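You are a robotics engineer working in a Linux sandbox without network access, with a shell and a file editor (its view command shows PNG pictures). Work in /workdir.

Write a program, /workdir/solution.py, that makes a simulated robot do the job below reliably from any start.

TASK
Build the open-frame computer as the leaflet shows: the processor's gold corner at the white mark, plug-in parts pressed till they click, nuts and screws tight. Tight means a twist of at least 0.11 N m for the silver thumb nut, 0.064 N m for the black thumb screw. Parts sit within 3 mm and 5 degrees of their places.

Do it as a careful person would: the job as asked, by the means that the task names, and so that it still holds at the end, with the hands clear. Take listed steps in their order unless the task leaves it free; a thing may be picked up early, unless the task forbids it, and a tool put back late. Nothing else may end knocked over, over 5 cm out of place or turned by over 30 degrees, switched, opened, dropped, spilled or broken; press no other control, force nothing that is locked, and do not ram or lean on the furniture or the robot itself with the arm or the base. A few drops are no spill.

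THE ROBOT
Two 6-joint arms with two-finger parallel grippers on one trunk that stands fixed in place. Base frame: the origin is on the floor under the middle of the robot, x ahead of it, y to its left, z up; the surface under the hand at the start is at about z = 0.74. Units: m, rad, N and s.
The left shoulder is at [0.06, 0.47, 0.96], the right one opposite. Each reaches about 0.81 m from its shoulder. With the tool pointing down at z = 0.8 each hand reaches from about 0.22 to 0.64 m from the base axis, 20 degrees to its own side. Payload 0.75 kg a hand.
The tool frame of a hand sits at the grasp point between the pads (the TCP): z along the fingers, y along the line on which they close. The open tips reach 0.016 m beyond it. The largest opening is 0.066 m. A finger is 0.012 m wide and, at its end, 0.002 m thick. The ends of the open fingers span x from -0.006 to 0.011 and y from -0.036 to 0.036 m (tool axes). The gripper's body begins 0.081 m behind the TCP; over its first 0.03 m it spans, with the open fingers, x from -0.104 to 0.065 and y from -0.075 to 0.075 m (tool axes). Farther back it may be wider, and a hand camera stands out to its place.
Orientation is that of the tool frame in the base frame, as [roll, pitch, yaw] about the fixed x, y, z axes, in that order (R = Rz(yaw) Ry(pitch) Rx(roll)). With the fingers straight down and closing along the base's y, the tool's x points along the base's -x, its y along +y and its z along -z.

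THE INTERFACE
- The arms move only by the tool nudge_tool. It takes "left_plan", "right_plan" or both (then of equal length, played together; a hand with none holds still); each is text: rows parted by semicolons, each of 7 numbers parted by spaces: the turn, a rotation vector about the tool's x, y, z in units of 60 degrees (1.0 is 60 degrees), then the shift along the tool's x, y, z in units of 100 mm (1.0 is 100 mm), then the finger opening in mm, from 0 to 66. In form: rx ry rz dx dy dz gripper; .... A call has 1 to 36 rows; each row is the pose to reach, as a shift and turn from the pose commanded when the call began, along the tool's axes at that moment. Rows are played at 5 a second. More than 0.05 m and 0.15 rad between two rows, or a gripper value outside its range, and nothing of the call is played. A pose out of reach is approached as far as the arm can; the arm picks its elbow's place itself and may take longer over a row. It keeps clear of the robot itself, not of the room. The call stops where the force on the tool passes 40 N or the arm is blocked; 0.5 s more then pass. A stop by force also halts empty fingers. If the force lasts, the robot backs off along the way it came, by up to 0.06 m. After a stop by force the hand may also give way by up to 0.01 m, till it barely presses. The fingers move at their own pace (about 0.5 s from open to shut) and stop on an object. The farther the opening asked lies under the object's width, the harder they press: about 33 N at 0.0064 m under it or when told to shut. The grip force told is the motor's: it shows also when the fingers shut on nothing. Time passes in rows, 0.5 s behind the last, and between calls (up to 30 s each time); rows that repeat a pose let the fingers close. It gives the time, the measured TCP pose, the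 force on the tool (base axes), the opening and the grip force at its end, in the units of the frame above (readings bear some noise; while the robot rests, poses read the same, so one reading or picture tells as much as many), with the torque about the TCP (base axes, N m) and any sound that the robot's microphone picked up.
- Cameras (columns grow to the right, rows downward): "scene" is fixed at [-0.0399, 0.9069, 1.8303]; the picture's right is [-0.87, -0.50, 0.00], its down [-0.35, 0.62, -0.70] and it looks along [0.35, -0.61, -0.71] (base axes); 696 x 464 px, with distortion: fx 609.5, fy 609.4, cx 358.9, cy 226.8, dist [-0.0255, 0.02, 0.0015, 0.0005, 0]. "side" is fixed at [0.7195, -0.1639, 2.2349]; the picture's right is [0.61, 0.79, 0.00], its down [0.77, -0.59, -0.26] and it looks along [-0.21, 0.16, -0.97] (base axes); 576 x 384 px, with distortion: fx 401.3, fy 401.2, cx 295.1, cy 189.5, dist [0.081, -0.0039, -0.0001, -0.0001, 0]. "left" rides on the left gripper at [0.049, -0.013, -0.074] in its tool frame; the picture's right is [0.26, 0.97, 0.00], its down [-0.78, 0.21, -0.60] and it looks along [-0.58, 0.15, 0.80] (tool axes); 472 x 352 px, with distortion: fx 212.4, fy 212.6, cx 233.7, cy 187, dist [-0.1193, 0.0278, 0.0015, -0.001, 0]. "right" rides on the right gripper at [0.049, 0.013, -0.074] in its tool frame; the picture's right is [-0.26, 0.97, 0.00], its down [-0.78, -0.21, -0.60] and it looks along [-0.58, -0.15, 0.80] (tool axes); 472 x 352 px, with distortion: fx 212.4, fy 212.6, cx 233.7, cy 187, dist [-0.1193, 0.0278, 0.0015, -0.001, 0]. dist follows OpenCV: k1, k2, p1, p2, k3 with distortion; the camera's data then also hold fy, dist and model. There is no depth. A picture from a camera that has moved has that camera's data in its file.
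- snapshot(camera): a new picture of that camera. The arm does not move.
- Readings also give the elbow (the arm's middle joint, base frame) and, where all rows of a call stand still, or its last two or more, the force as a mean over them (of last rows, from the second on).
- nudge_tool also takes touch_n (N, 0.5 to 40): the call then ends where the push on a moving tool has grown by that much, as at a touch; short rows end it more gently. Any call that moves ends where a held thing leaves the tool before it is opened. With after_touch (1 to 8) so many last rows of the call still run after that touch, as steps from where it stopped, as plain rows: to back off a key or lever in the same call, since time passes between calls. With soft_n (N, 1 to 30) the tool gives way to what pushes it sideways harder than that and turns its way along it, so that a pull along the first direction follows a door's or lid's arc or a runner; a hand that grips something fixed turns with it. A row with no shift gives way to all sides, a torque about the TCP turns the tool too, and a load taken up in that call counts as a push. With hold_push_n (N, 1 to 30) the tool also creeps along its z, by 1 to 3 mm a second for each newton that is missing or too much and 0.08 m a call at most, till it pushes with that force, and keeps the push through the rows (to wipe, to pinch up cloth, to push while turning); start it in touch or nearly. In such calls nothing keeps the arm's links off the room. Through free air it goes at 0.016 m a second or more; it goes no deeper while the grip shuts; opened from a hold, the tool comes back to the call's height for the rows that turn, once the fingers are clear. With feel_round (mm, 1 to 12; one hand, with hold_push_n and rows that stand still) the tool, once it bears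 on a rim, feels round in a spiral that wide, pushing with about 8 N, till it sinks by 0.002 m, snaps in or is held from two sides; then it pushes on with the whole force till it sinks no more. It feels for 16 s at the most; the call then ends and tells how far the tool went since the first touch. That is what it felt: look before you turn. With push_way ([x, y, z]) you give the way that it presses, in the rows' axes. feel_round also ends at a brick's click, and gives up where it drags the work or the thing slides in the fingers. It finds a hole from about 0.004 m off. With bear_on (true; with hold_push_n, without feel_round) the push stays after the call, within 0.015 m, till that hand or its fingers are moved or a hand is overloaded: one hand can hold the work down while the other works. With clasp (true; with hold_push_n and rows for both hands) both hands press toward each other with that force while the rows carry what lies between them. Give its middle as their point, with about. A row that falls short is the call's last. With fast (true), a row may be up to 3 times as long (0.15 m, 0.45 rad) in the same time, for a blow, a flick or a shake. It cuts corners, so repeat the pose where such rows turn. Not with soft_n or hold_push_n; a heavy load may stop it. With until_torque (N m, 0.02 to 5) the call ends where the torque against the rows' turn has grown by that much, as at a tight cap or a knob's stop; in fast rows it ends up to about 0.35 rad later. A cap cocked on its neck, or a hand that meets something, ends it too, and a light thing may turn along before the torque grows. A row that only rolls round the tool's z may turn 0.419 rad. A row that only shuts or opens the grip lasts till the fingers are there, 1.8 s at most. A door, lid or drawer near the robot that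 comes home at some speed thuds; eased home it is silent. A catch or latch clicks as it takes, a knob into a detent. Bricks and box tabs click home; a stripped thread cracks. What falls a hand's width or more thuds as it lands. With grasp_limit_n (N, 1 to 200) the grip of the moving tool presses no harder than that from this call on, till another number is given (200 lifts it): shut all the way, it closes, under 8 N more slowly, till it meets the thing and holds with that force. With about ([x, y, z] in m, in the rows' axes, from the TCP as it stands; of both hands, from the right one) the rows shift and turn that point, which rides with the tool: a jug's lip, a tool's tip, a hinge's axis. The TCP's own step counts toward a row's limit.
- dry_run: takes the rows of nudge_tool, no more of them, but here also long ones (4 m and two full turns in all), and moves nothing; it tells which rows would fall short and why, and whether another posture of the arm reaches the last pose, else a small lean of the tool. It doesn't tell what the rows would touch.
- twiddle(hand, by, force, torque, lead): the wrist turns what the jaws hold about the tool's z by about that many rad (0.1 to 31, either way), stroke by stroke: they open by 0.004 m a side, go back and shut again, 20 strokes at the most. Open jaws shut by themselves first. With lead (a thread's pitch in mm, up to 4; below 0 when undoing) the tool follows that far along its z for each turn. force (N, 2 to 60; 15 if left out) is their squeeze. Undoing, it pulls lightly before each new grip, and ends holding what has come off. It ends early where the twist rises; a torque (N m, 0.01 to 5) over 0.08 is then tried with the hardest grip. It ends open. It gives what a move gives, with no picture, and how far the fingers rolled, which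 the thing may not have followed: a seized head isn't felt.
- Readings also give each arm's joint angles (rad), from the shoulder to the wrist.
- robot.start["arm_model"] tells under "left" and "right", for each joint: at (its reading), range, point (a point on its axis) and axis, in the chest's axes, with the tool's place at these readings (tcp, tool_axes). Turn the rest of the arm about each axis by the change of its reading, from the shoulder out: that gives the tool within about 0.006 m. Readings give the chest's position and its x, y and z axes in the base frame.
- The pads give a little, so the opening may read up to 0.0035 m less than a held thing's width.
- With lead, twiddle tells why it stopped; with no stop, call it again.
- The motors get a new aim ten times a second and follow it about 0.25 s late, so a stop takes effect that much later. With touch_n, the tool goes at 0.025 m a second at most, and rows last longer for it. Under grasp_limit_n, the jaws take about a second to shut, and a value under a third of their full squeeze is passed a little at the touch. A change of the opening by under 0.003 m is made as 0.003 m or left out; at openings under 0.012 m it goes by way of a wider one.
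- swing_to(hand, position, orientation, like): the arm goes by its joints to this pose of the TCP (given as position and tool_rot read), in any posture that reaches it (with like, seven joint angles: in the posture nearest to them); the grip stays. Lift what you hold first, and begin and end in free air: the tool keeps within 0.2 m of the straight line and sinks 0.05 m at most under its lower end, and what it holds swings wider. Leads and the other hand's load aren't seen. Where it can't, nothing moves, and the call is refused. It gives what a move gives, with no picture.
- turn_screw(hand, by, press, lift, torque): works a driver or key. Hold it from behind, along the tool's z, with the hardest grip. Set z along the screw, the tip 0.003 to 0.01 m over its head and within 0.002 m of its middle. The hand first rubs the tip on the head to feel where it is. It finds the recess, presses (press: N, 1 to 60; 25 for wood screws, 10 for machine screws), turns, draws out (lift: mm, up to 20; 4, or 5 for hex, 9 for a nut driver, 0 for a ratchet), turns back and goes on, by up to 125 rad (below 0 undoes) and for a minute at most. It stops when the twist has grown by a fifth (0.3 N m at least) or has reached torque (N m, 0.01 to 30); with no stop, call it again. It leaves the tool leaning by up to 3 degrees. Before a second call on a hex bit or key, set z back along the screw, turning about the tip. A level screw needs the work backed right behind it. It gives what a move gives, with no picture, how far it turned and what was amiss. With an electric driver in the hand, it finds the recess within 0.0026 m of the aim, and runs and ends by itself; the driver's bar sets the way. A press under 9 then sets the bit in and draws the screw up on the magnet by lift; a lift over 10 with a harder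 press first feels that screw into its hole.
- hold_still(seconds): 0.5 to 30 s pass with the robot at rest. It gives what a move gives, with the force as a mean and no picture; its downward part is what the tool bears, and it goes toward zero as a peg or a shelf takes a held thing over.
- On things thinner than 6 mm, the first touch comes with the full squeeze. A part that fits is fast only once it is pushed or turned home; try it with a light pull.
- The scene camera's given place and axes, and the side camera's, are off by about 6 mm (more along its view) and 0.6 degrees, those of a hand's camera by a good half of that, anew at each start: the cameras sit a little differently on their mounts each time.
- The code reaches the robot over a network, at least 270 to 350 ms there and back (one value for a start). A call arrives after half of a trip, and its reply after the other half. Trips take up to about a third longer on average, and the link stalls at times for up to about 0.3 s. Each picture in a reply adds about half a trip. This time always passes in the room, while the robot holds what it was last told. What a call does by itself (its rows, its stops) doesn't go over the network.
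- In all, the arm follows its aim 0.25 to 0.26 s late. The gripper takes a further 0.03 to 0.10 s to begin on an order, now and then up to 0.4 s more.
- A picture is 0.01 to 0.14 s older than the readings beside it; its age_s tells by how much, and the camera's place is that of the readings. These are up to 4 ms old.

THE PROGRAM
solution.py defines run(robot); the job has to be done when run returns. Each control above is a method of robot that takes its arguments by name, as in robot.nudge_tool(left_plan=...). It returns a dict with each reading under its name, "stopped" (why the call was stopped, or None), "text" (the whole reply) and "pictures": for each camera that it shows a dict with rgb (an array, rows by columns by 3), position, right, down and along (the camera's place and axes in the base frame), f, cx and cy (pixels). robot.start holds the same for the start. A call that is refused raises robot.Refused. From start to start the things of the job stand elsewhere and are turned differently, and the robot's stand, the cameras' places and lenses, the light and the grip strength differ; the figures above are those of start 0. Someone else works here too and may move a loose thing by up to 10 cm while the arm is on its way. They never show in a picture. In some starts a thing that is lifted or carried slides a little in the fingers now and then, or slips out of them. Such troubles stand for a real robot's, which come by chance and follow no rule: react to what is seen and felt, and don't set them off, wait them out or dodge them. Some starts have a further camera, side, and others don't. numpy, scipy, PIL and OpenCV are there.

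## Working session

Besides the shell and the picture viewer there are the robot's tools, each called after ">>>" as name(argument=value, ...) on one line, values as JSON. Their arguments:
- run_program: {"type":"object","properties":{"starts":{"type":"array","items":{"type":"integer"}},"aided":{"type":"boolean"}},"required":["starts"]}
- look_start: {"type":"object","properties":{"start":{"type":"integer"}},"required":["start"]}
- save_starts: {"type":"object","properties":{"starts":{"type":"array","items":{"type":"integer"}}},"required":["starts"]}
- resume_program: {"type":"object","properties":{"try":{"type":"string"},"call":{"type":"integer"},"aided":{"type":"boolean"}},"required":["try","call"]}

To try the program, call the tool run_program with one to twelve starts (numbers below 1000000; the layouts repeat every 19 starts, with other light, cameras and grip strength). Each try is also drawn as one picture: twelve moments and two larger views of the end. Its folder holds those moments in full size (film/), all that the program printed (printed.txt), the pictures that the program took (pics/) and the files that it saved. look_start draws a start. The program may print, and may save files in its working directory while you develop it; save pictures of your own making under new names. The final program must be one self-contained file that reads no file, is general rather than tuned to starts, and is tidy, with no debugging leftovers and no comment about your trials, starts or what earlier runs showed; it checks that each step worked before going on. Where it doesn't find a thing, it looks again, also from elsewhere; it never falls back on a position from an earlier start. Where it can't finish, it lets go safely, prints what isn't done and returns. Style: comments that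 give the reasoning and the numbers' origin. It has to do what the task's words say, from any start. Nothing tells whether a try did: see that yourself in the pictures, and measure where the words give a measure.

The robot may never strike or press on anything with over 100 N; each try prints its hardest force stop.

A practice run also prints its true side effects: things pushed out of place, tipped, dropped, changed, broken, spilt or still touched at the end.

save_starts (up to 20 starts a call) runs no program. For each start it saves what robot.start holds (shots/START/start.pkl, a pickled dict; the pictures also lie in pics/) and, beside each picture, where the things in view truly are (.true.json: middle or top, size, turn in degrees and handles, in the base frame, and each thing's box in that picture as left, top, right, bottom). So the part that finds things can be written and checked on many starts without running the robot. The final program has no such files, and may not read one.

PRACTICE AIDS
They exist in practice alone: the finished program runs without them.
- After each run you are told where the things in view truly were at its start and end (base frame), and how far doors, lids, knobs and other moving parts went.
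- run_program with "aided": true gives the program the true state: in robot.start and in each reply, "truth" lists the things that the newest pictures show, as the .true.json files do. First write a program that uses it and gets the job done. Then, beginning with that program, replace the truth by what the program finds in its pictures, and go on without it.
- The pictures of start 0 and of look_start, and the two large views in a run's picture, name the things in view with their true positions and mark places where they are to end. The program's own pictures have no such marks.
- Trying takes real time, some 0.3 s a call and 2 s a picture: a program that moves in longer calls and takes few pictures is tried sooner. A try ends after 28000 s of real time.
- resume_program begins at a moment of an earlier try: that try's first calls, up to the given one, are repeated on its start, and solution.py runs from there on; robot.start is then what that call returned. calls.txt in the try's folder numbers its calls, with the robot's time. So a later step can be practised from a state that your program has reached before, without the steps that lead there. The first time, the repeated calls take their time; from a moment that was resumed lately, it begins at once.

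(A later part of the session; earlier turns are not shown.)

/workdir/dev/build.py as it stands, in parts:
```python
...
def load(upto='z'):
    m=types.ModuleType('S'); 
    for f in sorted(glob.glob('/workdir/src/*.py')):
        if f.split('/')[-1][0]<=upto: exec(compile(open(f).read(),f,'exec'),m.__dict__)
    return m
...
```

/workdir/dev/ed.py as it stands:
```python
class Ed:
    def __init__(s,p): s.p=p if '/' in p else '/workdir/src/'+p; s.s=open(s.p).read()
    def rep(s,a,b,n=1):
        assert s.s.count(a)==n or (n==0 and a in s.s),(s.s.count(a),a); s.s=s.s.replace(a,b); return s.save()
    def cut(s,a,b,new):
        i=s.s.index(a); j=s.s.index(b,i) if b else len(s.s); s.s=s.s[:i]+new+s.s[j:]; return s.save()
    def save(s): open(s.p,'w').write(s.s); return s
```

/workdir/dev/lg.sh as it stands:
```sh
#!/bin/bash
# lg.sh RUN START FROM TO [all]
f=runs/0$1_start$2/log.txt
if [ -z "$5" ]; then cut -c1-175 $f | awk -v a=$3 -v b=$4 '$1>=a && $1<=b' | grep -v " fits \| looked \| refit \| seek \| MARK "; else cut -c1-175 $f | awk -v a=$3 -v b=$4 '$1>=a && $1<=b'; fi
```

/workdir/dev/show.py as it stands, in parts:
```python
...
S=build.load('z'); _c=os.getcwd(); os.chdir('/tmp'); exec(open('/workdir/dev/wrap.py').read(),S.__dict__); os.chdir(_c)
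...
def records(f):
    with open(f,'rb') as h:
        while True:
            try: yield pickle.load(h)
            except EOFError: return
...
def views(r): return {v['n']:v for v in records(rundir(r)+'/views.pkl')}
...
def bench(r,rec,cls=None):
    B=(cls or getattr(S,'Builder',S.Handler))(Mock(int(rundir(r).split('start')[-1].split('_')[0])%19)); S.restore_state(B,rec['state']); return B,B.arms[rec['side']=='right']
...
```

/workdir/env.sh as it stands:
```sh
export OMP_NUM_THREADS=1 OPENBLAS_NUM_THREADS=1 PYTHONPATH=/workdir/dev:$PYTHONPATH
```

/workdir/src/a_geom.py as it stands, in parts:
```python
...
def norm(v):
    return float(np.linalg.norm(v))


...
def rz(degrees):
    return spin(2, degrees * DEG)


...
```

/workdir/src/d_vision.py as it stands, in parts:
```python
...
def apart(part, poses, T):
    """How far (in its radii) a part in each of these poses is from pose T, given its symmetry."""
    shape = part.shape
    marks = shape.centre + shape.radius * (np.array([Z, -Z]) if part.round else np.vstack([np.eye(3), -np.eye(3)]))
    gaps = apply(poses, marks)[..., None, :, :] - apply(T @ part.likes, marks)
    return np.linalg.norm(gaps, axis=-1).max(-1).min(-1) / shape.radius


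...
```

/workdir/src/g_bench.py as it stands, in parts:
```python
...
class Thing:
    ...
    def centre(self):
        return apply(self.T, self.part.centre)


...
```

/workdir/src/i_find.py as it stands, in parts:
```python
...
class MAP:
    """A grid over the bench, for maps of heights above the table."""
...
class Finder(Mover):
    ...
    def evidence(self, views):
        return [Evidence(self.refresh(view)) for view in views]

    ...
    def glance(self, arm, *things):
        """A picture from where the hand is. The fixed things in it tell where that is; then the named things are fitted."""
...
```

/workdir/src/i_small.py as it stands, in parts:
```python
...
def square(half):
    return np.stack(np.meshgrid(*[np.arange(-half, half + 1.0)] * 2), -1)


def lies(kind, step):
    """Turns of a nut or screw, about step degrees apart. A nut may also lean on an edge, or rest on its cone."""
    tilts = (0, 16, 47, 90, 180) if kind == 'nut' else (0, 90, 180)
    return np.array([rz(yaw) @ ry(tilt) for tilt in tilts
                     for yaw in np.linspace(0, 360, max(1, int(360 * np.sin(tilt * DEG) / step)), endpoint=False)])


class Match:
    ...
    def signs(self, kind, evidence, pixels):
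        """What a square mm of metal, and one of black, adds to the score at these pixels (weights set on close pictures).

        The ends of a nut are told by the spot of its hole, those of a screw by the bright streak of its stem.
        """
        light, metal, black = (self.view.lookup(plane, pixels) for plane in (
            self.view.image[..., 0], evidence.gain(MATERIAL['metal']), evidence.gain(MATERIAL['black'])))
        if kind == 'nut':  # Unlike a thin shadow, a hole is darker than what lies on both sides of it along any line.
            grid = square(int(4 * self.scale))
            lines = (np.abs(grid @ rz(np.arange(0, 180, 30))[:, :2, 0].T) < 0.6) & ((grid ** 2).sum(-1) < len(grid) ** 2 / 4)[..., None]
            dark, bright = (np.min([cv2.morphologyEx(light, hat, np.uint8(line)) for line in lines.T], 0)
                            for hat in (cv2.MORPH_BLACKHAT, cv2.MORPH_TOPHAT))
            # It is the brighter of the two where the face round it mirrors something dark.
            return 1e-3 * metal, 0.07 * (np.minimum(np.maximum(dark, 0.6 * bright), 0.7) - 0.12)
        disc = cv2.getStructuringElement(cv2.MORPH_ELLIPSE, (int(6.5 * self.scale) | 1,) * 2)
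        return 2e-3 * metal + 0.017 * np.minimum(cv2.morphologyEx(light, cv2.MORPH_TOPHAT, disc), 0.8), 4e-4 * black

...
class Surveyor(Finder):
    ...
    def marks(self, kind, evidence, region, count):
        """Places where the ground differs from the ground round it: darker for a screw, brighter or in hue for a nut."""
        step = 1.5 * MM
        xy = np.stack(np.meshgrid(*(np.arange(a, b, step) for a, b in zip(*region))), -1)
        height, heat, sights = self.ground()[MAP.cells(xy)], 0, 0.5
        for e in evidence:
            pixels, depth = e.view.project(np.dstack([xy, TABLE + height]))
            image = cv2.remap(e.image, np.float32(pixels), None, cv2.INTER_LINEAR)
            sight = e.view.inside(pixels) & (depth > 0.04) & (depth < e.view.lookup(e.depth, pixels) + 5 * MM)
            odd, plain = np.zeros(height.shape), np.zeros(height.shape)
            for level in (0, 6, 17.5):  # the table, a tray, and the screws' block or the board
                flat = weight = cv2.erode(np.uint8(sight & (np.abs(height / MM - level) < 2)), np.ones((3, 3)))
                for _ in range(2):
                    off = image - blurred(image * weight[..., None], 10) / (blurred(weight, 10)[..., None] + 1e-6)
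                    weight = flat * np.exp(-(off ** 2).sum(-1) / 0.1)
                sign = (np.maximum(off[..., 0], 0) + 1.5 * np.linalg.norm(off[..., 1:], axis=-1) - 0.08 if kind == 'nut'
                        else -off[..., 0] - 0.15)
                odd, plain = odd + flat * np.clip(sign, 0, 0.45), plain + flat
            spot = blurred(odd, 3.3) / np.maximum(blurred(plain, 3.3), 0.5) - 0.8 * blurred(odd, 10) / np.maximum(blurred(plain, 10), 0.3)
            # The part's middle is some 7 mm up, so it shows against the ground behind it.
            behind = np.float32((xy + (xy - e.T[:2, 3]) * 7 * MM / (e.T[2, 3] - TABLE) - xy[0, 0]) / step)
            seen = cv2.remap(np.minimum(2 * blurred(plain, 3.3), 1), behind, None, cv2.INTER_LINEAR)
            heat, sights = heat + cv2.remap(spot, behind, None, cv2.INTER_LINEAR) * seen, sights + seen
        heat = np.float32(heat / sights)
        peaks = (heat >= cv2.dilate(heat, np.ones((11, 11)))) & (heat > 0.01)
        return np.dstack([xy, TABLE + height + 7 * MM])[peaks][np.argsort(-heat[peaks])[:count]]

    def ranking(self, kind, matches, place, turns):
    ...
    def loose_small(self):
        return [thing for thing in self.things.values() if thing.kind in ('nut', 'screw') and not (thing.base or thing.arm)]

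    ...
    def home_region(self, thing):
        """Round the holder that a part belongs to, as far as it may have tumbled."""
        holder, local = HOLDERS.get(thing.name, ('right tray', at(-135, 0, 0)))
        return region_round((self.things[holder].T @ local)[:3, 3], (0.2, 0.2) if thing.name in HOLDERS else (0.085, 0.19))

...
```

View /workdir/runs/033_start206/film.png

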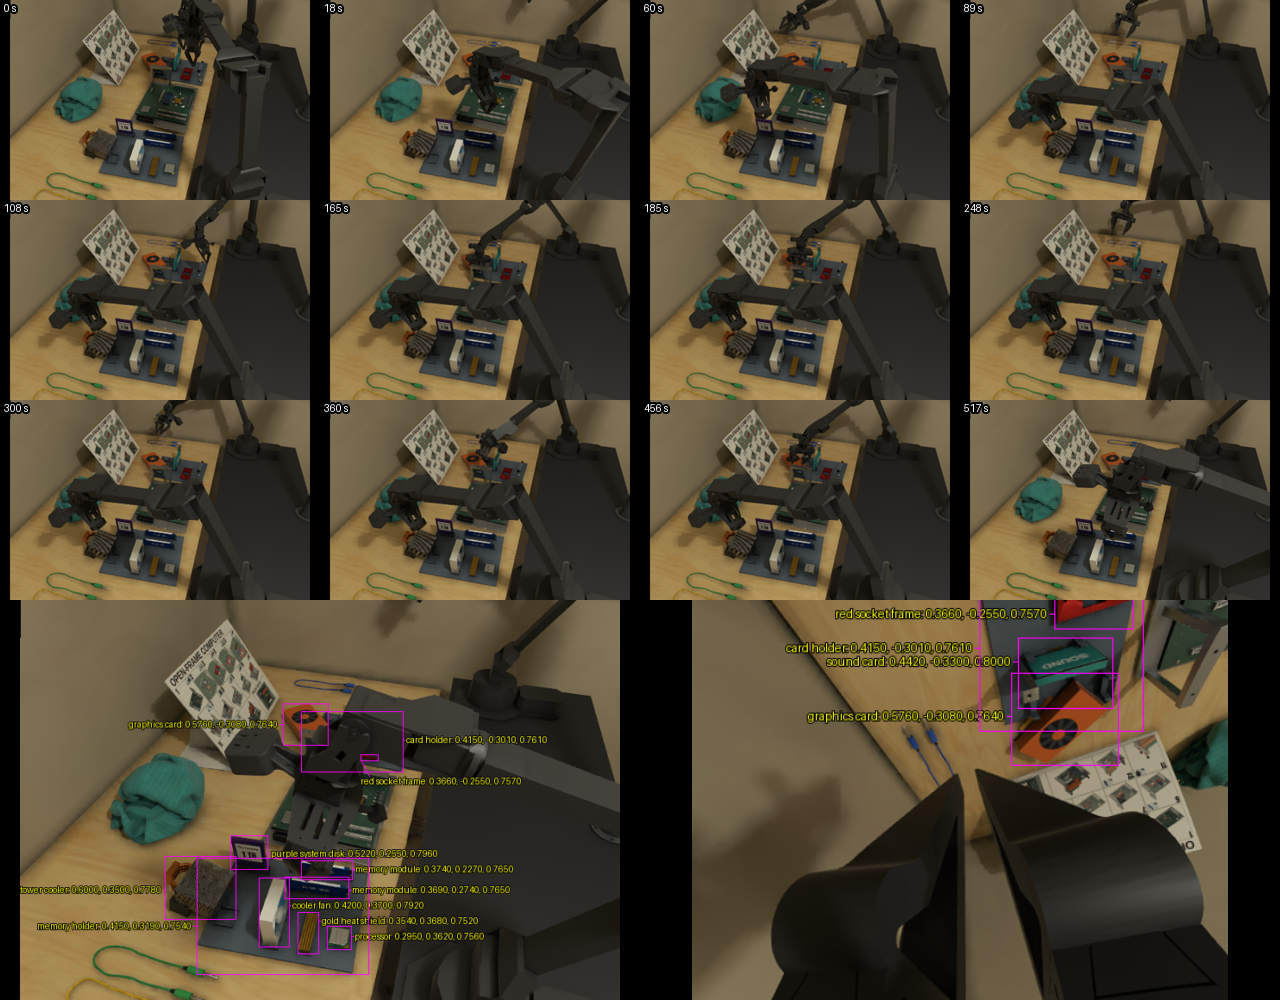

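```bash
cd /workdir; dev/lg.sh 33 206 25 34 all | cut -c1-200 | tail -12; echo; dev/lg.sh 33 214 150 330 | cut -c1-200 | grep -v "rolled\|  off\| off \|fits\|ring\|settle" | head -70; cd dev; . ../env.sh; python3 show.py 33_208:169,171,181,185 "nut 2" 40
```

```text
27 112 marks n0.97@296,-263 n0.74@279,-214 s0.52@209,-292 s0.39@304,-305 s0.31@302,-403 n0.28@215,-358 n0.26@215,-420 s0.15@351,-309 n0.09@306,-384
28 119 MARK surveyed
28 119 not found []
28 119 STEP graphics card
28 119 LEG graphics card right 17.7 False [0.26 0.157 -0.953] [0.062 0.029 -0.998] [0.446 -0.569 0.816] [0 -1 0] False 
30 156 confirm graphics card 0.458
32 160 fits [[0.5 216.3]]
32 160 settle [0.9 1.5 -0.4] [0.265 -0.431 -0.125]
34 164 fits [[0.5 166.4]]
34 164 settle [4.9 -7.4 -3.5] [-0.713 -0.138 -0.45]

150 486   * nudge_tool stopped in row 4 (right hand): the torque grew by the amount asked; the commanded pose is now the measured one stopped in row 4 (right hand): the torque
151 488 tight 16.2 [0.01 -0.05 0.44]
155 493 TOOK nut 1 360 real 1.06e+03 cpu 115
155 493 STEP nut 2
159 500 marks s0.63@253,-429 n0.59@250,-427 s0.56@207,-431 s0.52@205,-401 n0.42@226,-417 s0.35@281,-475 n0.31@171,-375 n0.28@181,-438 n0.24@184,-515
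161 508 inspect nut 2 0.609 0.389 [250.4 -428.2 749] [-0.276 0 0.961]
163 514 inspect nut 2 0.451 0.275 [251.1 -429.6 749] [-0.195 0.195 0.961]
165 520 inspect nut 2 0.39 0.28 [250.4 -430.3 748] [0 0 1]
167 525 inspect nut 2 0.361 0.261 [249.7 -427.5 749] [0.195 0.195 0.961]
167 525 as other 0.504
169 533 inspect nut 2 0.326 0.21 [216.7 -421 749] [0.195 0.195 0.961]
171 540 inspect nut 2 0.239 0.162 [220.2 -424.5 749] [0.195 0.195 0.961]
173 548 inspect nut 2 0.227 0.169 [221.6 -424.5 749] [0.195 -0.195 0.961]
175 556 inspect nut 2 0.239 0.154 [221.6 -424.5 749] [0.195 -0.195 0.961]
175 556 as other 0.208
175 556 LEG nut 2 right 2.15 True [-0.441 0.09 -0.893] [-0.129 0.225 -0.966] [0.354 -0.069 0.775] [-0.002 0.001 1] True 
177 573 confirm nut 2 0.353
185 589 shut 6.4 17.4 0.1
185 589 TROUBLE nut 2 the fingers do not hold the part
196 609 marks s0.68@253,-430 n0.67@250,-427 n0.67@207,-461 n0.56@207,-219 n0.44@207,-367 n0.37@307,-373 s0.37@211,-422 s0.32@291,-478 n0.22@279,-475
198 619 inspect nut 2 0.454 0.335 [251.1 -430.4 749] [0.276 0 0.961]
200 626 inspect nut 2 0.402 0.301 [251.1 -427.6 749] [-0.195 -0.195 0.961]
202 632 inspect nut 2 0.336 0.24 [250.4 -428.3 748] [0 0 1]
204 635 inspect nut 2 0.322 0.221 [250.4 -427.6 749] [-0.195 0.195 0.961]
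204 635 as other 0.535
206 640 inspect nut 2 0.603 0.352 [204.6 -461.7 748] [0 0 1]
208 645 inspect nut 2 0.561 0.351 [204.6 -462.4 748] [0 0 1]
208 645 as other 0.466
208 645 LEG nut 2 right 2.45 True [-0.451 -0.226 -0.863] [0.484 -0.127 -0.866] [0.354 -0.069 0.775] [-0 -0.002 1] True 
210 653 confirm nut 2 0.571
215 664 shut 4.5 17.4 0
215 664 TROUBLE nut 2 the fingers do not hold the part
223 676 marks n0.79@250,-427 s0.54@207,-550 n0.43@207,-349 s0.37@215,-380 n0.36@307,-368 n0.31@182,-447 s0.25@287,-475 n0.20@169,-548 n0.17@278,-474
225 684 inspect nut 2 0.572 0.397 [248.3 -426.4 748] [0 0 1]
227 689 inspect nut 2 0.455 0.267 [251.1 -427.8 749] [-0.195 0.195 0.961]
229 696 inspect nut 2 0.41 0.249 [249.7 -426.4 748] [0 0 1]
229 696 as other 0.504
231 703 inspect nut 2 0.561 0.357 [204.9 -349.2 749] [0 0.276 0.961]
233 708 inspect nut 2 0.52 0.351 [204.2 -349.9 748] [0 0 1]
236 720 inspect nut 2 0.455 0.308 [204.2 -358.3 749] [0.276 0 0.961]
236 720 as other 0.381
236 720 LEG nut 2 right 1.69 True [-0.395 0.035 -0.918] [-0.064 0.114 -0.991] [0.355 -0.069 0.775] [-0 0.002 1] True 
239 740 confirm nut 2 0.417
247 758 shut 6.2 17.4 0
247 758 TROUBLE nut 2 the fingers do not hold the part
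255 770 marks s0.70@253,-429 n0.62@307,-372 s0.58@207,-271 s0.53@207,-314 s0.44@288,-473 n0.41@184,-276 n0.29@223,-306 n0.27@308,-288 n0.26@183,-363
257 776 inspect nut 2 0.697 0.616 [307.4 -373.4 753.7] [0 0 1]
259 783 inspect nut 2 0.637 0.556 [307.4 -372.7 753.7] [0 0 1]
261 789 inspect nut 2 0.595 0.478 [307.4 -372.7 753.7] [0 0 1]
263 795 inspect nut 2 0.576 0.407 [307.4 -372.7 753.7] [0 0 1]
263 795 as other 0
263 795 LEG nut 2 right 1.01 True [-0.116 -0.064 -0.991] [-0.065 0.115 -0.991] [0.354 -0.069 0.775] [0.002 0.001 1] True 
265 807 confirm nut 2 0.492
270 819 shut 16.8 17.4 6.6
271 820 shut 16.2 17.4 33.2
273 822 lifted 16.2 [1 0.1 -0.7 0 1.9 0]
277 835 over [-0.9 1.7 36] [0.229 -0.187 0.159] [2.1 3.4 -0.8] 16.2
283 845 hover [-0.4 0.8 10.5] [-0.126 0.3 0.176] [3.4 4.1 -1.7] 16.2
284 849 down [-0.1 0.8 5] [0.139 -0.197 0.248] [-4.2 -2.9 0.3] 16.2
287 854 seen [-0.1 1.2 5.1] [1.4 0.6 -0.1] [-1.8 0.4 2.4] 16.2
288 858 slid [-0 1 5] [0.275 -0.221 0.074] [-0.9 0.3 5.5] 16.2
290 858 home? [-0.1 1.5 5.2] [1.8 0.6 0.1] [-0.9 0.3 5.5] 16.2
295 865 let go [0.4 -0.4 2.8] [0.506 -0.523 0.026]
295 865    truth silver thumb nut 865 [0.355 -0.156 0.777] -65 0 [0.77 0.784]
295 865    truth silver thumb nut 865 [0.355 -0.069 0.781] -169 0 [0.774 0.788]
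307 893 twist right [-0.003 -0.003 -1] [-1.2 -0.1 -2] [0.9 0.7 1.4 0 1 1.8]
321 953 FAILED nut 2 on.py", line 2680, in stroke
330 970 TOOK nut 2 476 real 1.82e+03 cpu 217
330 970 END [nut 2] []
```

View /tmp/a.png

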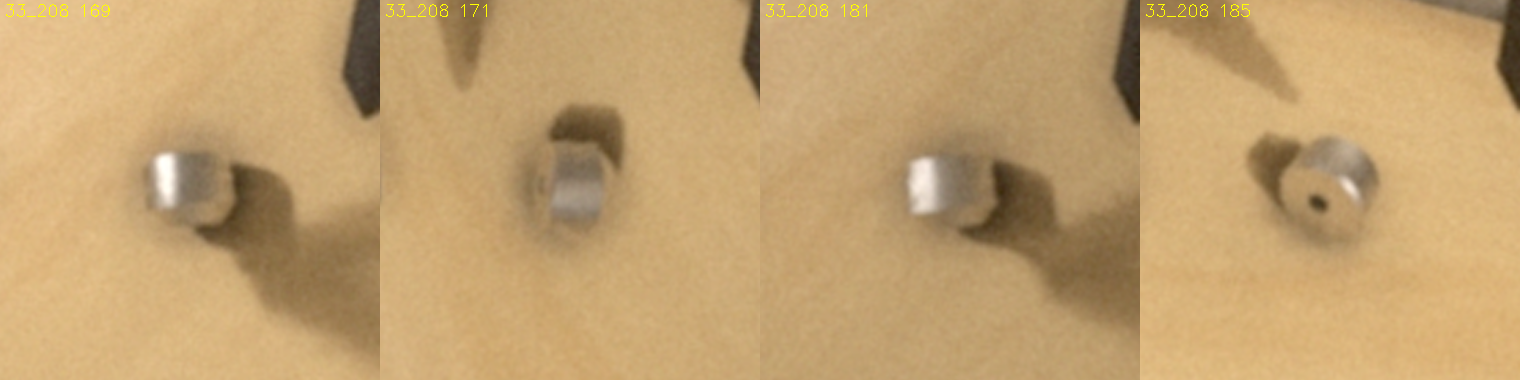

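```bash
cd /workdir/dev; . ../env.sh; grep -n "STAND\b" -A6 ../src/c_parts.py | head -30; cat show.py | head -40; python3 - <<'E'
import pickle,cv2,numpy as np
f=open('/workdir/runs/033_start214/views.pkl','rb'); ims=[]
while True:
    try: v=pickle.load(f)
    except EOFError: break
    if v['n'] in (158,159,206,208,231,257): ims.append(cv2.putText(v['pic']['rgb'][...,::-1].copy(),str(v['n']),(5,20),0,.6,(0,255,255),2))
ims+= [ims[0]*0]*(-len(ims)%3)
cv2.imwrite('/tmp/a.png',np.vstack([np.hstack(ims[i:i+3]) for i in range(0,len(ims),3)]))
E
```

```text
113:STAND = Shape(box('hand', (-50, 183), 640, (769, 836))
114-              + mirrored(rod('hand', (60, 470), 110, (832, 850)) + rod('hand', (60, 470), 65, (850, 990)), 1))
115-# What the robot itself keeps a hand out of, going by its readings. It is mapped with dry runs; 8 mm are added for a wobble.
116-KEEP_OFF = Shape(box('hand', (-50, 184), 640, (769, 836))
117-                 + mirrored(rod('hand', (60, 470), 116, (832, 915), end_radius=90) + rod('hand', (60, 470), 90, (915, 1000)), 1))
118-
119-# The hand in its tool frame; the finger is drawn shut, on the +y side.
"""show.py RUN n,n,n [names] [half] : pictures of a run with the fitted models"""
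from replay import *
from mock import Mock
import os
S=build.load('z'); _c=os.getcwd(); os.chdir('/tmp'); exec(open('/workdir/dev/wrap.py').read(),S.__dict__); os.chdir(_c)
import replay; replay.S=S
def records(f):
    with open(f,'rb') as h:
        while True:
            try: yield pickle.load(h)
            except EOFError: return
def rundir(r): return r if os.path.isdir(r) else glob.glob(f'/workdir/runs/*{r.split("_")[0]}_start{r.split("_")[1]}')[0]
def views(r): return {v['n']:v for v in records(rundir(r)+'/views.pkl')}
def calls(r): return {c[0]:c for c in records(rundir(r)+'/calls.pkl')}
def bench(r,rec,cls=None):
    B=(cls or getattr(S,'Builder',S.Handler))(Mock(int(rundir(r).split('start')[-1].split('_')[0])%19)); S.restore_state(B,rec['state']); return B,B.arms[rec['side']=='right']
def zoomed(v,p,names,half=.05,size=380):
    px,d=v.project(np.array(p)); r=half*v.f/d; sc=size/2/r; k=4 if sc>3 else 2
    im=overlay(v,names,k) if names else cv2.resize((255*(v.rgb/255.)**(1/1.4)).astype(np.uint8),None,fx=k,fy=k,interpolation=cv2.INTER_CUBIC); c=(px+.5)*k
    return np.ascontiguousarray(cv2.warpAffine(im,np.array([[sc/k,0,size/2-c[0]*sc/k],[0,sc/k,size/2-c[1]*sc/k]]),(size,size))[::-1,::-1])
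def grid(ims,cols=4):
    ims=list(ims)
    while len(ims)%cols and len(ims)>cols: ims.append(ims[0]*0)
    save(np.vstack([np.hstack(ims[i:i+cols]) for i in range(0,len(ims),cols)]))
def label(im,t): cv2.putText(im,str(t),(4,16),0,.55,(255,255,0),1); return im
def truths(r,name):
    for n,c in calls(r).items():
        for t in c[3].get('truth') or []:
            if name in t['name']: yield n,t['centre'],t['yaw'],t['tilt']
if __name__=='__main__':
    ims=[]; names=sys.argv[2].split(','); half=float(sys.argv[3])/1000
    for spec in sys.argv[1].split('+'):
        r,ns=spec.split(':'); V=views(r)
        for n in (min(V,key=lambda k:abs(k-int(x))) for x in ns.split(",")):
            B,arm=bench(r,V[n]); B.link.robot.snapshot=lambda camera:{'pictures':{camera:V[n]['pic']}}
            th=[B.things[k] for k in names]; v=B.refresh(B.glance(arm,*[t for t in th if t.found]))
            nm=[k for k in names if k in v.scene] if len(sys.argv)<5 else []
            ims.append(label(zoomed(v,S.apply(th[0].T,th[0].part.shape.centre),nm,half) if half else np.ascontiguousarray(overlay(v,nm or [arm.side+' fingers'],1)[::-1,::-1][40:-40,40:-40]),f'{r} {n}'))
    grid(ims,4 if half else 3)
```

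View /tmp/a.png

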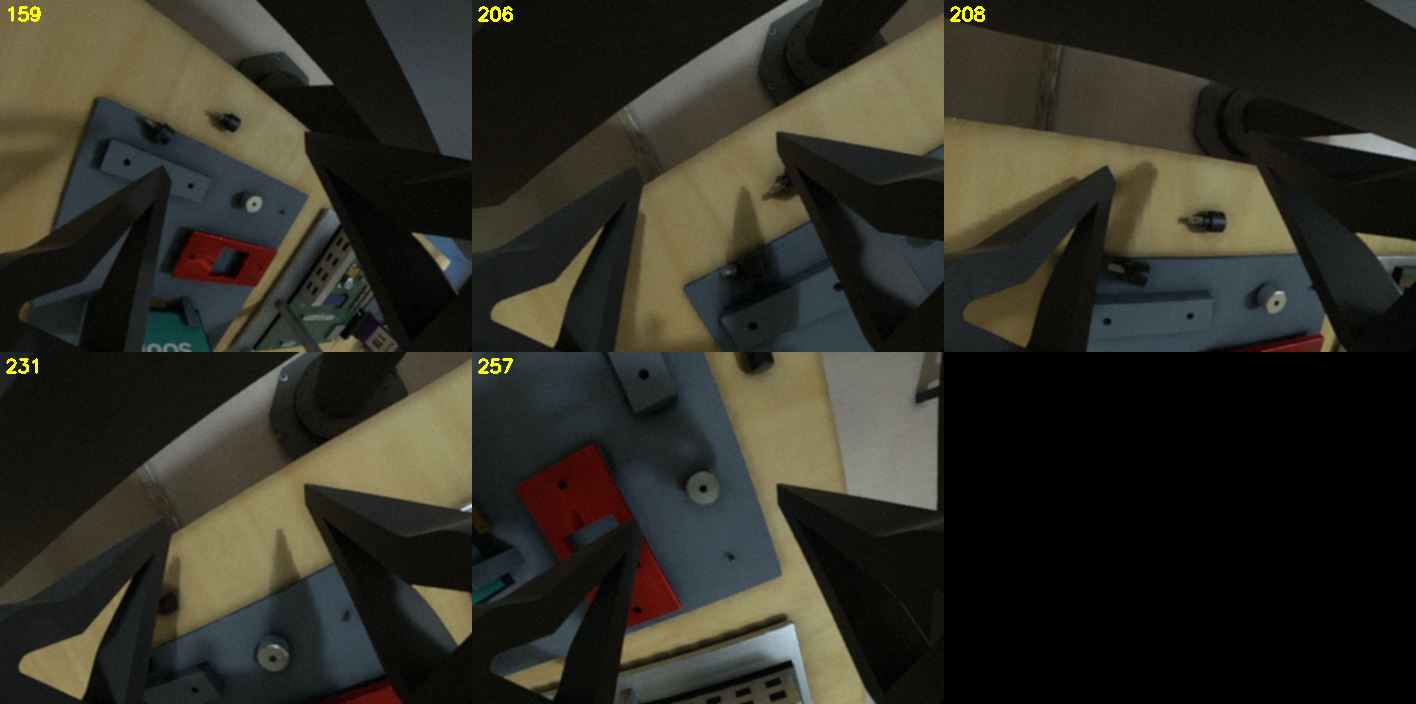

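```bash
cd /workdir/dev; . ../env.sh; cat > edge.py <<'E'
from show import *
ims=[]
for d in sorted(glob.glob('/workdir/runs/033_*'))+sorted(glob.glob('/workdir/runs/030_*')):
    for v in records(d+'/views.pkl'):
        if v['state']['clutter'] is not None: break
    c=np.unpackbits(v['state']['clutter'])[:np.prod(S.MAP.SHAPE)].reshape(S.MAP.SHAPE)
    B,arm=bench(d,v); x=S.MAP.LOW[0]+np.arange(len(c))*S.MAP.STEP
    prof=c[:,50:-50].mean(1)
    print(d[-8:],int(d.split('start')[-1])%19,'frame %.3f'%B.things['frame'].centre[0],' '.join('%d'%(p*9.9) for p in prof[10:50]), 'x0 %.3f'%x[10])
    ims.append(cv2.resize(c*255,None,fx=.7,fy=.7))
cv2.imwrite('/tmp/a.png',np.vstack([np.hstack(ims[i:i+4]) for i in range(0,12,4)]))
E
timeout 200 python3 edge.py; grep -n "TABLE_TOP" ../src/*.py | head -3
```

```text
start190 0 frame 0.406 0 0 0 0 0 0 0 0 0 0 0 0 0 0 0 3 3 3 3 2 2 2 2 2 2 0 0 0 0 0 0 0 0 0 0 0 0 0 0 0 x0 0.130
start192 2 frame 0.419 0 0 0 0 0 0 0 0 0 0 0 0 0 0 2 5 5 5 5 5 5 4 3 3 3 3 3 3 3 2 0 0 0 0 0 0 0 0 0 0 x0 0.130
start194 4 frame 0.409 0 0 0 0 0 0 0 0 0 0 0 0 0 0 3 4 5 5 5 5 5 5 5 5 5 5 5 4 2 0 0 0 0 0 0 0 0 0 0 0 x0 0.130
start195 5 frame 0.407 0 0 0 0 0 0 0 0 0 0 0 0 0 0 2 2 2 2 2 2 2 2 3 2 2 2 2 2 0 0 0 0 0 0 0 0 0 0 0 0 x0 0.130
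start197 7 frame 0.404 0 0 0 0 0 0 0 0 0 0 0 0 0 0 1 3 3 3 3 2 2 2 3 3 3 3 0 0 0 0 0 0 0 0 0 0 0 0 0 0 x0 0.130
start198 8 frame 0.403 0 0 0 0 0 0 0 0 0 0 0 0 0 0 2 4 5 5 4 4 3 3 3 3 2 0 0 0 0 0 0 0 0 0 0 0 0 0 0 0 x0 0.130
start199 9 frame 0.408 0 0 0 0 0 0 0 0 0 0 0 0 0 0 0 1 1 1 0 0 0 0 0 0 0 0 0 0 0 0 0 0 0 0 0 0 0 0 0 0 x0 0.130
start200 10 frame 0.407 0 0 0 0 0 0 0 0 0 0 0 0 0 0 0 0 0 0 0 0 0 0 0 0 0 0 0 0 0 0 0 0 0 0 0 0 0 0 0 0 x0 0.130
start203 13 frame 0.404 0 0 0 0 0 0 0 0 0 0 0 0 0 0 0 3 3 3 3 3 2 2 2 3 3 2 0 0 0 0 0 0 0 0 0 0 0 0 0 0 x0 0.130
start206 16 frame 0.409 0 0 0 0 0 0 0 0 0 0 0 0 0 0 2 5 5 5 5 5 5 4 3 3 3 3 2 0 0 0 0 0 0 0 0 0 0 0 0 0 x0 0.130
start208 18 frame 0.362 0 0 0 0 0 0 0 0 0 0 0 0 0 0 0 0 0 0 0 0 0 0 0 0 0 0 0 0 0 0 0 0 0 0 0 0 0 0 0 0 x0 0.130
start214 5 frame 0.407 0 0 0 0 0 0 0 0 0 0 0 0 0 1 2 4 5 5 5 5 5 5 5 5 5 4 4 3 0 0 0 0 0 0 0 0 0 0 0 0 x0 0.130
start171 0 frame 0.408 0 0 0 0 0 0 0 0 0 0 0 0 0 0 3 4 5 5 5 5 3 2 2 2 2 0 0 0 0 0 0 0 0 0 0 0 0 0 0 0 x0 0.130
start172 1 frame 0.409 0 0 0 0 0 0 0 0 0 0 0 0 0 1 5 6 6 7 6 6 6 6 5 5 4 4 2 0 0 0 0 0 0 0 0 0 0 0 0 0 x0 0.130
start173 2 frame 0.415 0 0 0 0 0 0 0 0 0 0 0 0 0 0 2 3 3 2 2 2 2 1 1 1 1 1 2 2 1 0 0 0 0 0 0 0 0 0 0 0 x0 0.130
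start176 5 frame 0.408 0 0 0 0 0 0 0 0 0 0 0 0 0 0 2 2 2 3 3 3 3 3 3 3 3 3 3 2 1 0 0 0 0 0 0 0 0 0 0 0 x0 0.130
start178 7 frame 0.405 0 0 0 0 0 0 0 0 0 0 0 0 0 0 1 2 2 2 2 1 1 1 1 1 1 1 0 0 0 0 0 0 0 0 0 0 0 0 0 0 x0 0.130
start180 9 frame 0.409 0 0 0 0 0 0 0 0 0 0 0 0 0 0 2 4 4 3 3 3 3 2 2 2 2 2 0 0 0 0 0 0 0 0 0 0 0 0 0 0 x0 0.130
start181 10 frame 0.407 0 0 0 0 0 0 0 0 0 0 0 0 0 0 2 4 4 4 3 3 2 2 2 2 2 2 2 0 0 0 0 0 0 0 0 0 0 0 0 0 x0 0.130
start183 12 frame 0.405 0 0 0 0 0 0 0 0 0 0 0 0 0 0 0 3 3 3 3 3 3 3 3 3 2 2 2 0 0 0 0 0 0 0 0 0 0 0 0 0 x0 0.130
start184 13 frame 0.404 0 0 0 0 0 0 0 0 0 0 0 0 0 2 2 3 3 3 3 2 2 2 2 2 2 2 0 0 0 0 0 0 0 0 0 0 0 0 0 0 x0 0.130
start185 14 frame 0.407 0 0 0 0 0 0 0 0 0 0 0 0 0 0 0 0 0 0 0 0 0 0 0 0 0 0 0 0 0 0 0 0 0 0 0 0 0 0 0 0 x0 0.130
start188 17 frame 0.362 0 0 0 0 0 0 0 0 0 0 0 0 0 0 0 0 0 0 0 0 0 0 0 0 0 0 0 0 0 0 0 0 0 0 0 0 0 0 0 0 x0 0.130
start189 18 frame 0.361 0 0 0 0 0 0 0 0 0 0 0 0 0 0 0 0 0 0 0 0 0 0 0 0 0 0 0 0 0 0 0 0 0 0 0 0 0 0 0 0 x0 0.130
../src/c_parts.py:112:TABLE_TOP = Shape(box('wood', (170, 1050), 800, (700, 740)))
../src/g_bench.py:51:        view.scene = {'table': (TABLE_TOP, np.eye(4)), 'stand': (STAND, np.eye(4))}
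```

View /tmp/a.png

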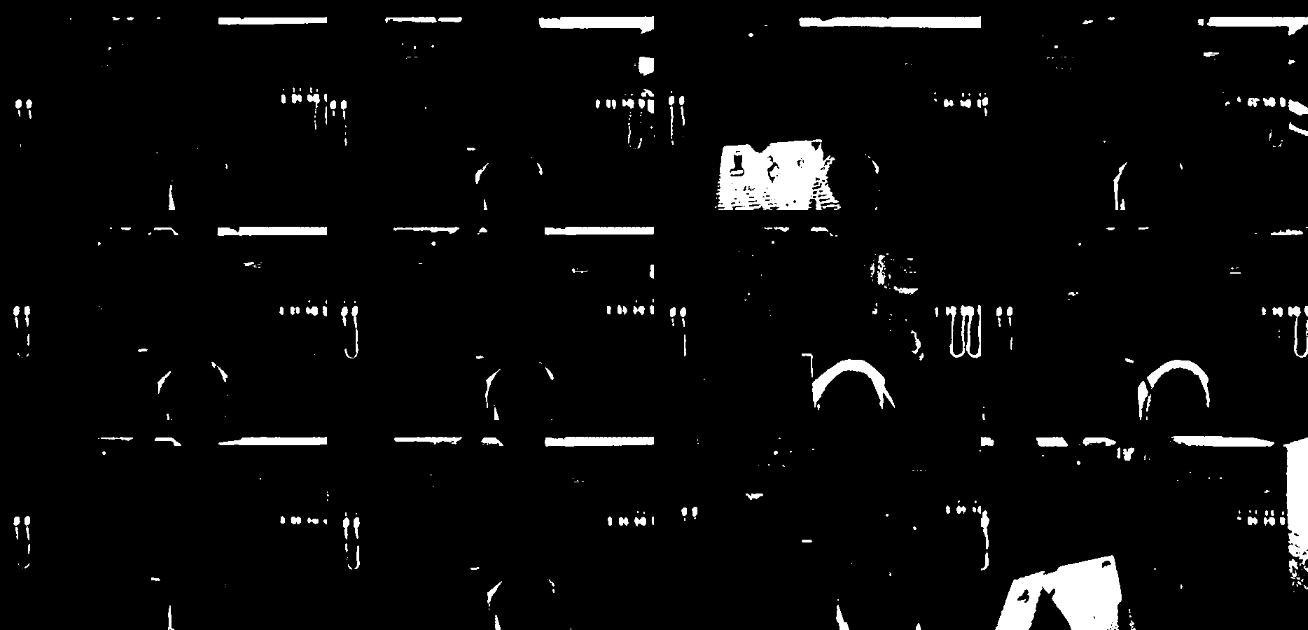

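```bash
cd /workdir/dev; . ../env.sh; grep -h "not found \[" ../runs/03[03]_*/log.txt | sort -k3 | awk '{$1="";$2="";print}' | sort | uniq -c; python3 - <<'E'
from ed import Ed
e=Ed('i_small.py')
e.rep("""        heat = np.float32(heat / sights)
""","""        heat = np.float32(heat / sights)
        # What runs on for 40 mm along some line is no small part, but the table's edge or a cable.
        heat = heat - self.RIDGE * np.maximum(np.max([cv2.morphologyEx(cv2.dilate(heat, np.ones((3, 3))), cv2.MORPH_OPEN, line) for line in lines(13)], 0), 0)
""")
e.rep("""            grid = square(int(4 * self.scale))
            lines = (np.abs(grid @ rz(np.arange(0, 180, 30))[:, :2, 0].T) < 0.6) & ((grid ** 2).sum(-1) < len(grid) ** 2 / 4)[..., None]
            dark, bright = (np.min([cv2.morphologyEx(light, hat, np.uint8(line)) for line in lines.T], 0)
""","""            dark, bright = (np.min([cv2.morphologyEx(light, hat, line) for line in lines(int(4 * self.scale))], 0)
""")
e.rep("""def lies(kind, step):""","""def lines(half):
    \"\"\"Masks of straight lines through the middle of a square, 30 degrees apart.\"\"\"
    grid = square(half)
    masks = (np.abs(grid @ rz(np.arange(0, 180, 30))[:, :2, 0].T) < 0.6) & ((grid ** 2).sum(-1) < len(grid) ** 2 / 4)[..., None]
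    return np.ascontiguousarray(masks.T, np.uint8)


def lies(kind, step):""")
E
cat > mk.py <<'E'
from show import *
import json
tot={0:[],1:[]}
for d in sorted(glob.glob('/workdir/runs/033_*'))+sorted(glob.glob('/workdir/runs/030_*')):
    ns=[int(l.split()[0]) for l in open(d+'/log.txt') if ' marks ' in l][:2]
    if d.endswith('214'): ns+=[159,196,223]
    L=int(d.split('start')[-1])%19
    ts={tuple(t['centre']):t for f in glob.glob(f'/workdir/shots/{L}/pics/*.true.json') for t in json.load(open(f))['things'] if 'thumb' in t['name']}.values()
    V={}
    for v in records(d+'/views.pkl'):
        if v['n']>max(ns): break
        if any(0<=n-v['n']<8 for n in ns): V[v['n']]=v
    for n in ns:
        if n>60 and not d.endswith('214') and n!=ns[0]: continue
        ks=sorted(k for k in V if k<=n)[-3:]; vs=[]
        for k in ks:
            B,arm=bench(d,V[k]); B.link.robot.snapshot=lambda camera:{'pictures':{camera:V[k]['pic']}}; vs.append(B.glance(arm))
        for t in B.loose_small(): t.found=False
        for v in vs: v.arm=B.arms[v.arm.side=='right']; v.postures=[(B.arms[a.side=='right'],q,w) for a,q,w in v.postures]
        ev=B.evidence(vs); out=[]
        for r in (0,1):
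            B.RIDGE=r; row=[]
            for kind in ('nut','screw'):
                m=B.marks(kind,ev,B.home_region(B.things['nut 1']),40)
                for t in ts:
                    if kind in t['name']:
                        k=np.nonzero(np.linalg.norm((m-t['centre'])[:,:2],axis=1)<.013)[0]; row.append(int(k[0]) if len(k) else 99)
            out.append(row); tot[r]+=row
        print(d[-8:],n,*out,flush=True)
for r in (0,1): print(r,np.bincount(np.minimum(tot[r],9)))
E
timeout 280 python3 mk.py
```

```text
     21   not found []
      1   not found [cooler]
      1   not found [leaflet screw 2]
      1   not found [leaflet]
start190 27 [5, 0, 99, 99] [1, 0, 99, 99]
start192 31 [2, 0, 99, 99] [2, 0, 99, 99]
start192 38 [3, 99, 99, 99] [3, 99, 99, 99]
start194 33 [0, 1, 1, 0] [0, 1, 1, 0]
start194 40 [0, 2, 2, 0] [1, 0, 2, 0]
start195 27 [1, 0, 1, 0] [1, 0, 1, 0]
start195 34 [2, 1, 1, 0] [1, 2, 1, 0]
start197 25 [0, 6, 0, 1] [0, 2, 1, 0]
start198 29 [3, 0, 0, 1] [0, 1, 0, 1]
start198 36 [2, 0, 0, 1] [1, 0, 0, 2]
start199 47 [1, 0, 99, 2] [2, 0, 99, 2]
start200 32 [0, 2, 3, 0] [0, 1, 2, 0]
start203 25 [0, 1, 1, 2] [0, 1, 2, 1]
start206 27 [1, 0, 1, 99] [1, 0, 0, 99]
start208 23 [1, 0, 0, 99] [1, 0, 0, 99]
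start208 30 [1, 0, 0, 99] [0, 1, 0, 99]
start214 33 [2, 0, 1, 0] [2, 0, 1, 0]
start214 40 [1, 2, 1, 0] [2, 1, 1, 0]
start214 159 [1, 3, 0, 1] [1, 4, 0, 1]
start214 196 [99, 1, 0, 1] [99, 1, 0, 1]
start214 223 [99, 0, 1, 0] [99, 1, 1, 0]
start171 23 [3, 1, 99, 99] [1, 0, 99, 99]
start172 29 [1, 0, 1, 0] [1, 0, 1, 0]
start173 27 [1, 2, 99, 0] [1, 2, 99, 0]
start176 25 [1, 0, 1, 0] [2, 0, 1, 0]
start178 25 [2, 0, 1, 0] [1, 0, 1, 0]
start180 23 [2, 0, 0, 2] [2, 0, 0, 3]
start181 23 [0, 1, 0, 1] [0, 1, 0, 1]
start183 23 [2, 0, 1, 0] [1, 0, 2, 0]
start184 23 [0, 1, 1, 3] [0, 1, 2, 3]
start185 23 [1, 0, 1, 0] [0, 1, 1, 99]
start188 21 [1, 0, 0, 1] [1, 0, 0, 2]
start189 21 [1, 0, 99, 99] [1, 0, 0, 99]
0 [50 41 15  6  0  1  1  0  0 18]
1 [51 42 17  3  1  0  0  0  0 18]
```

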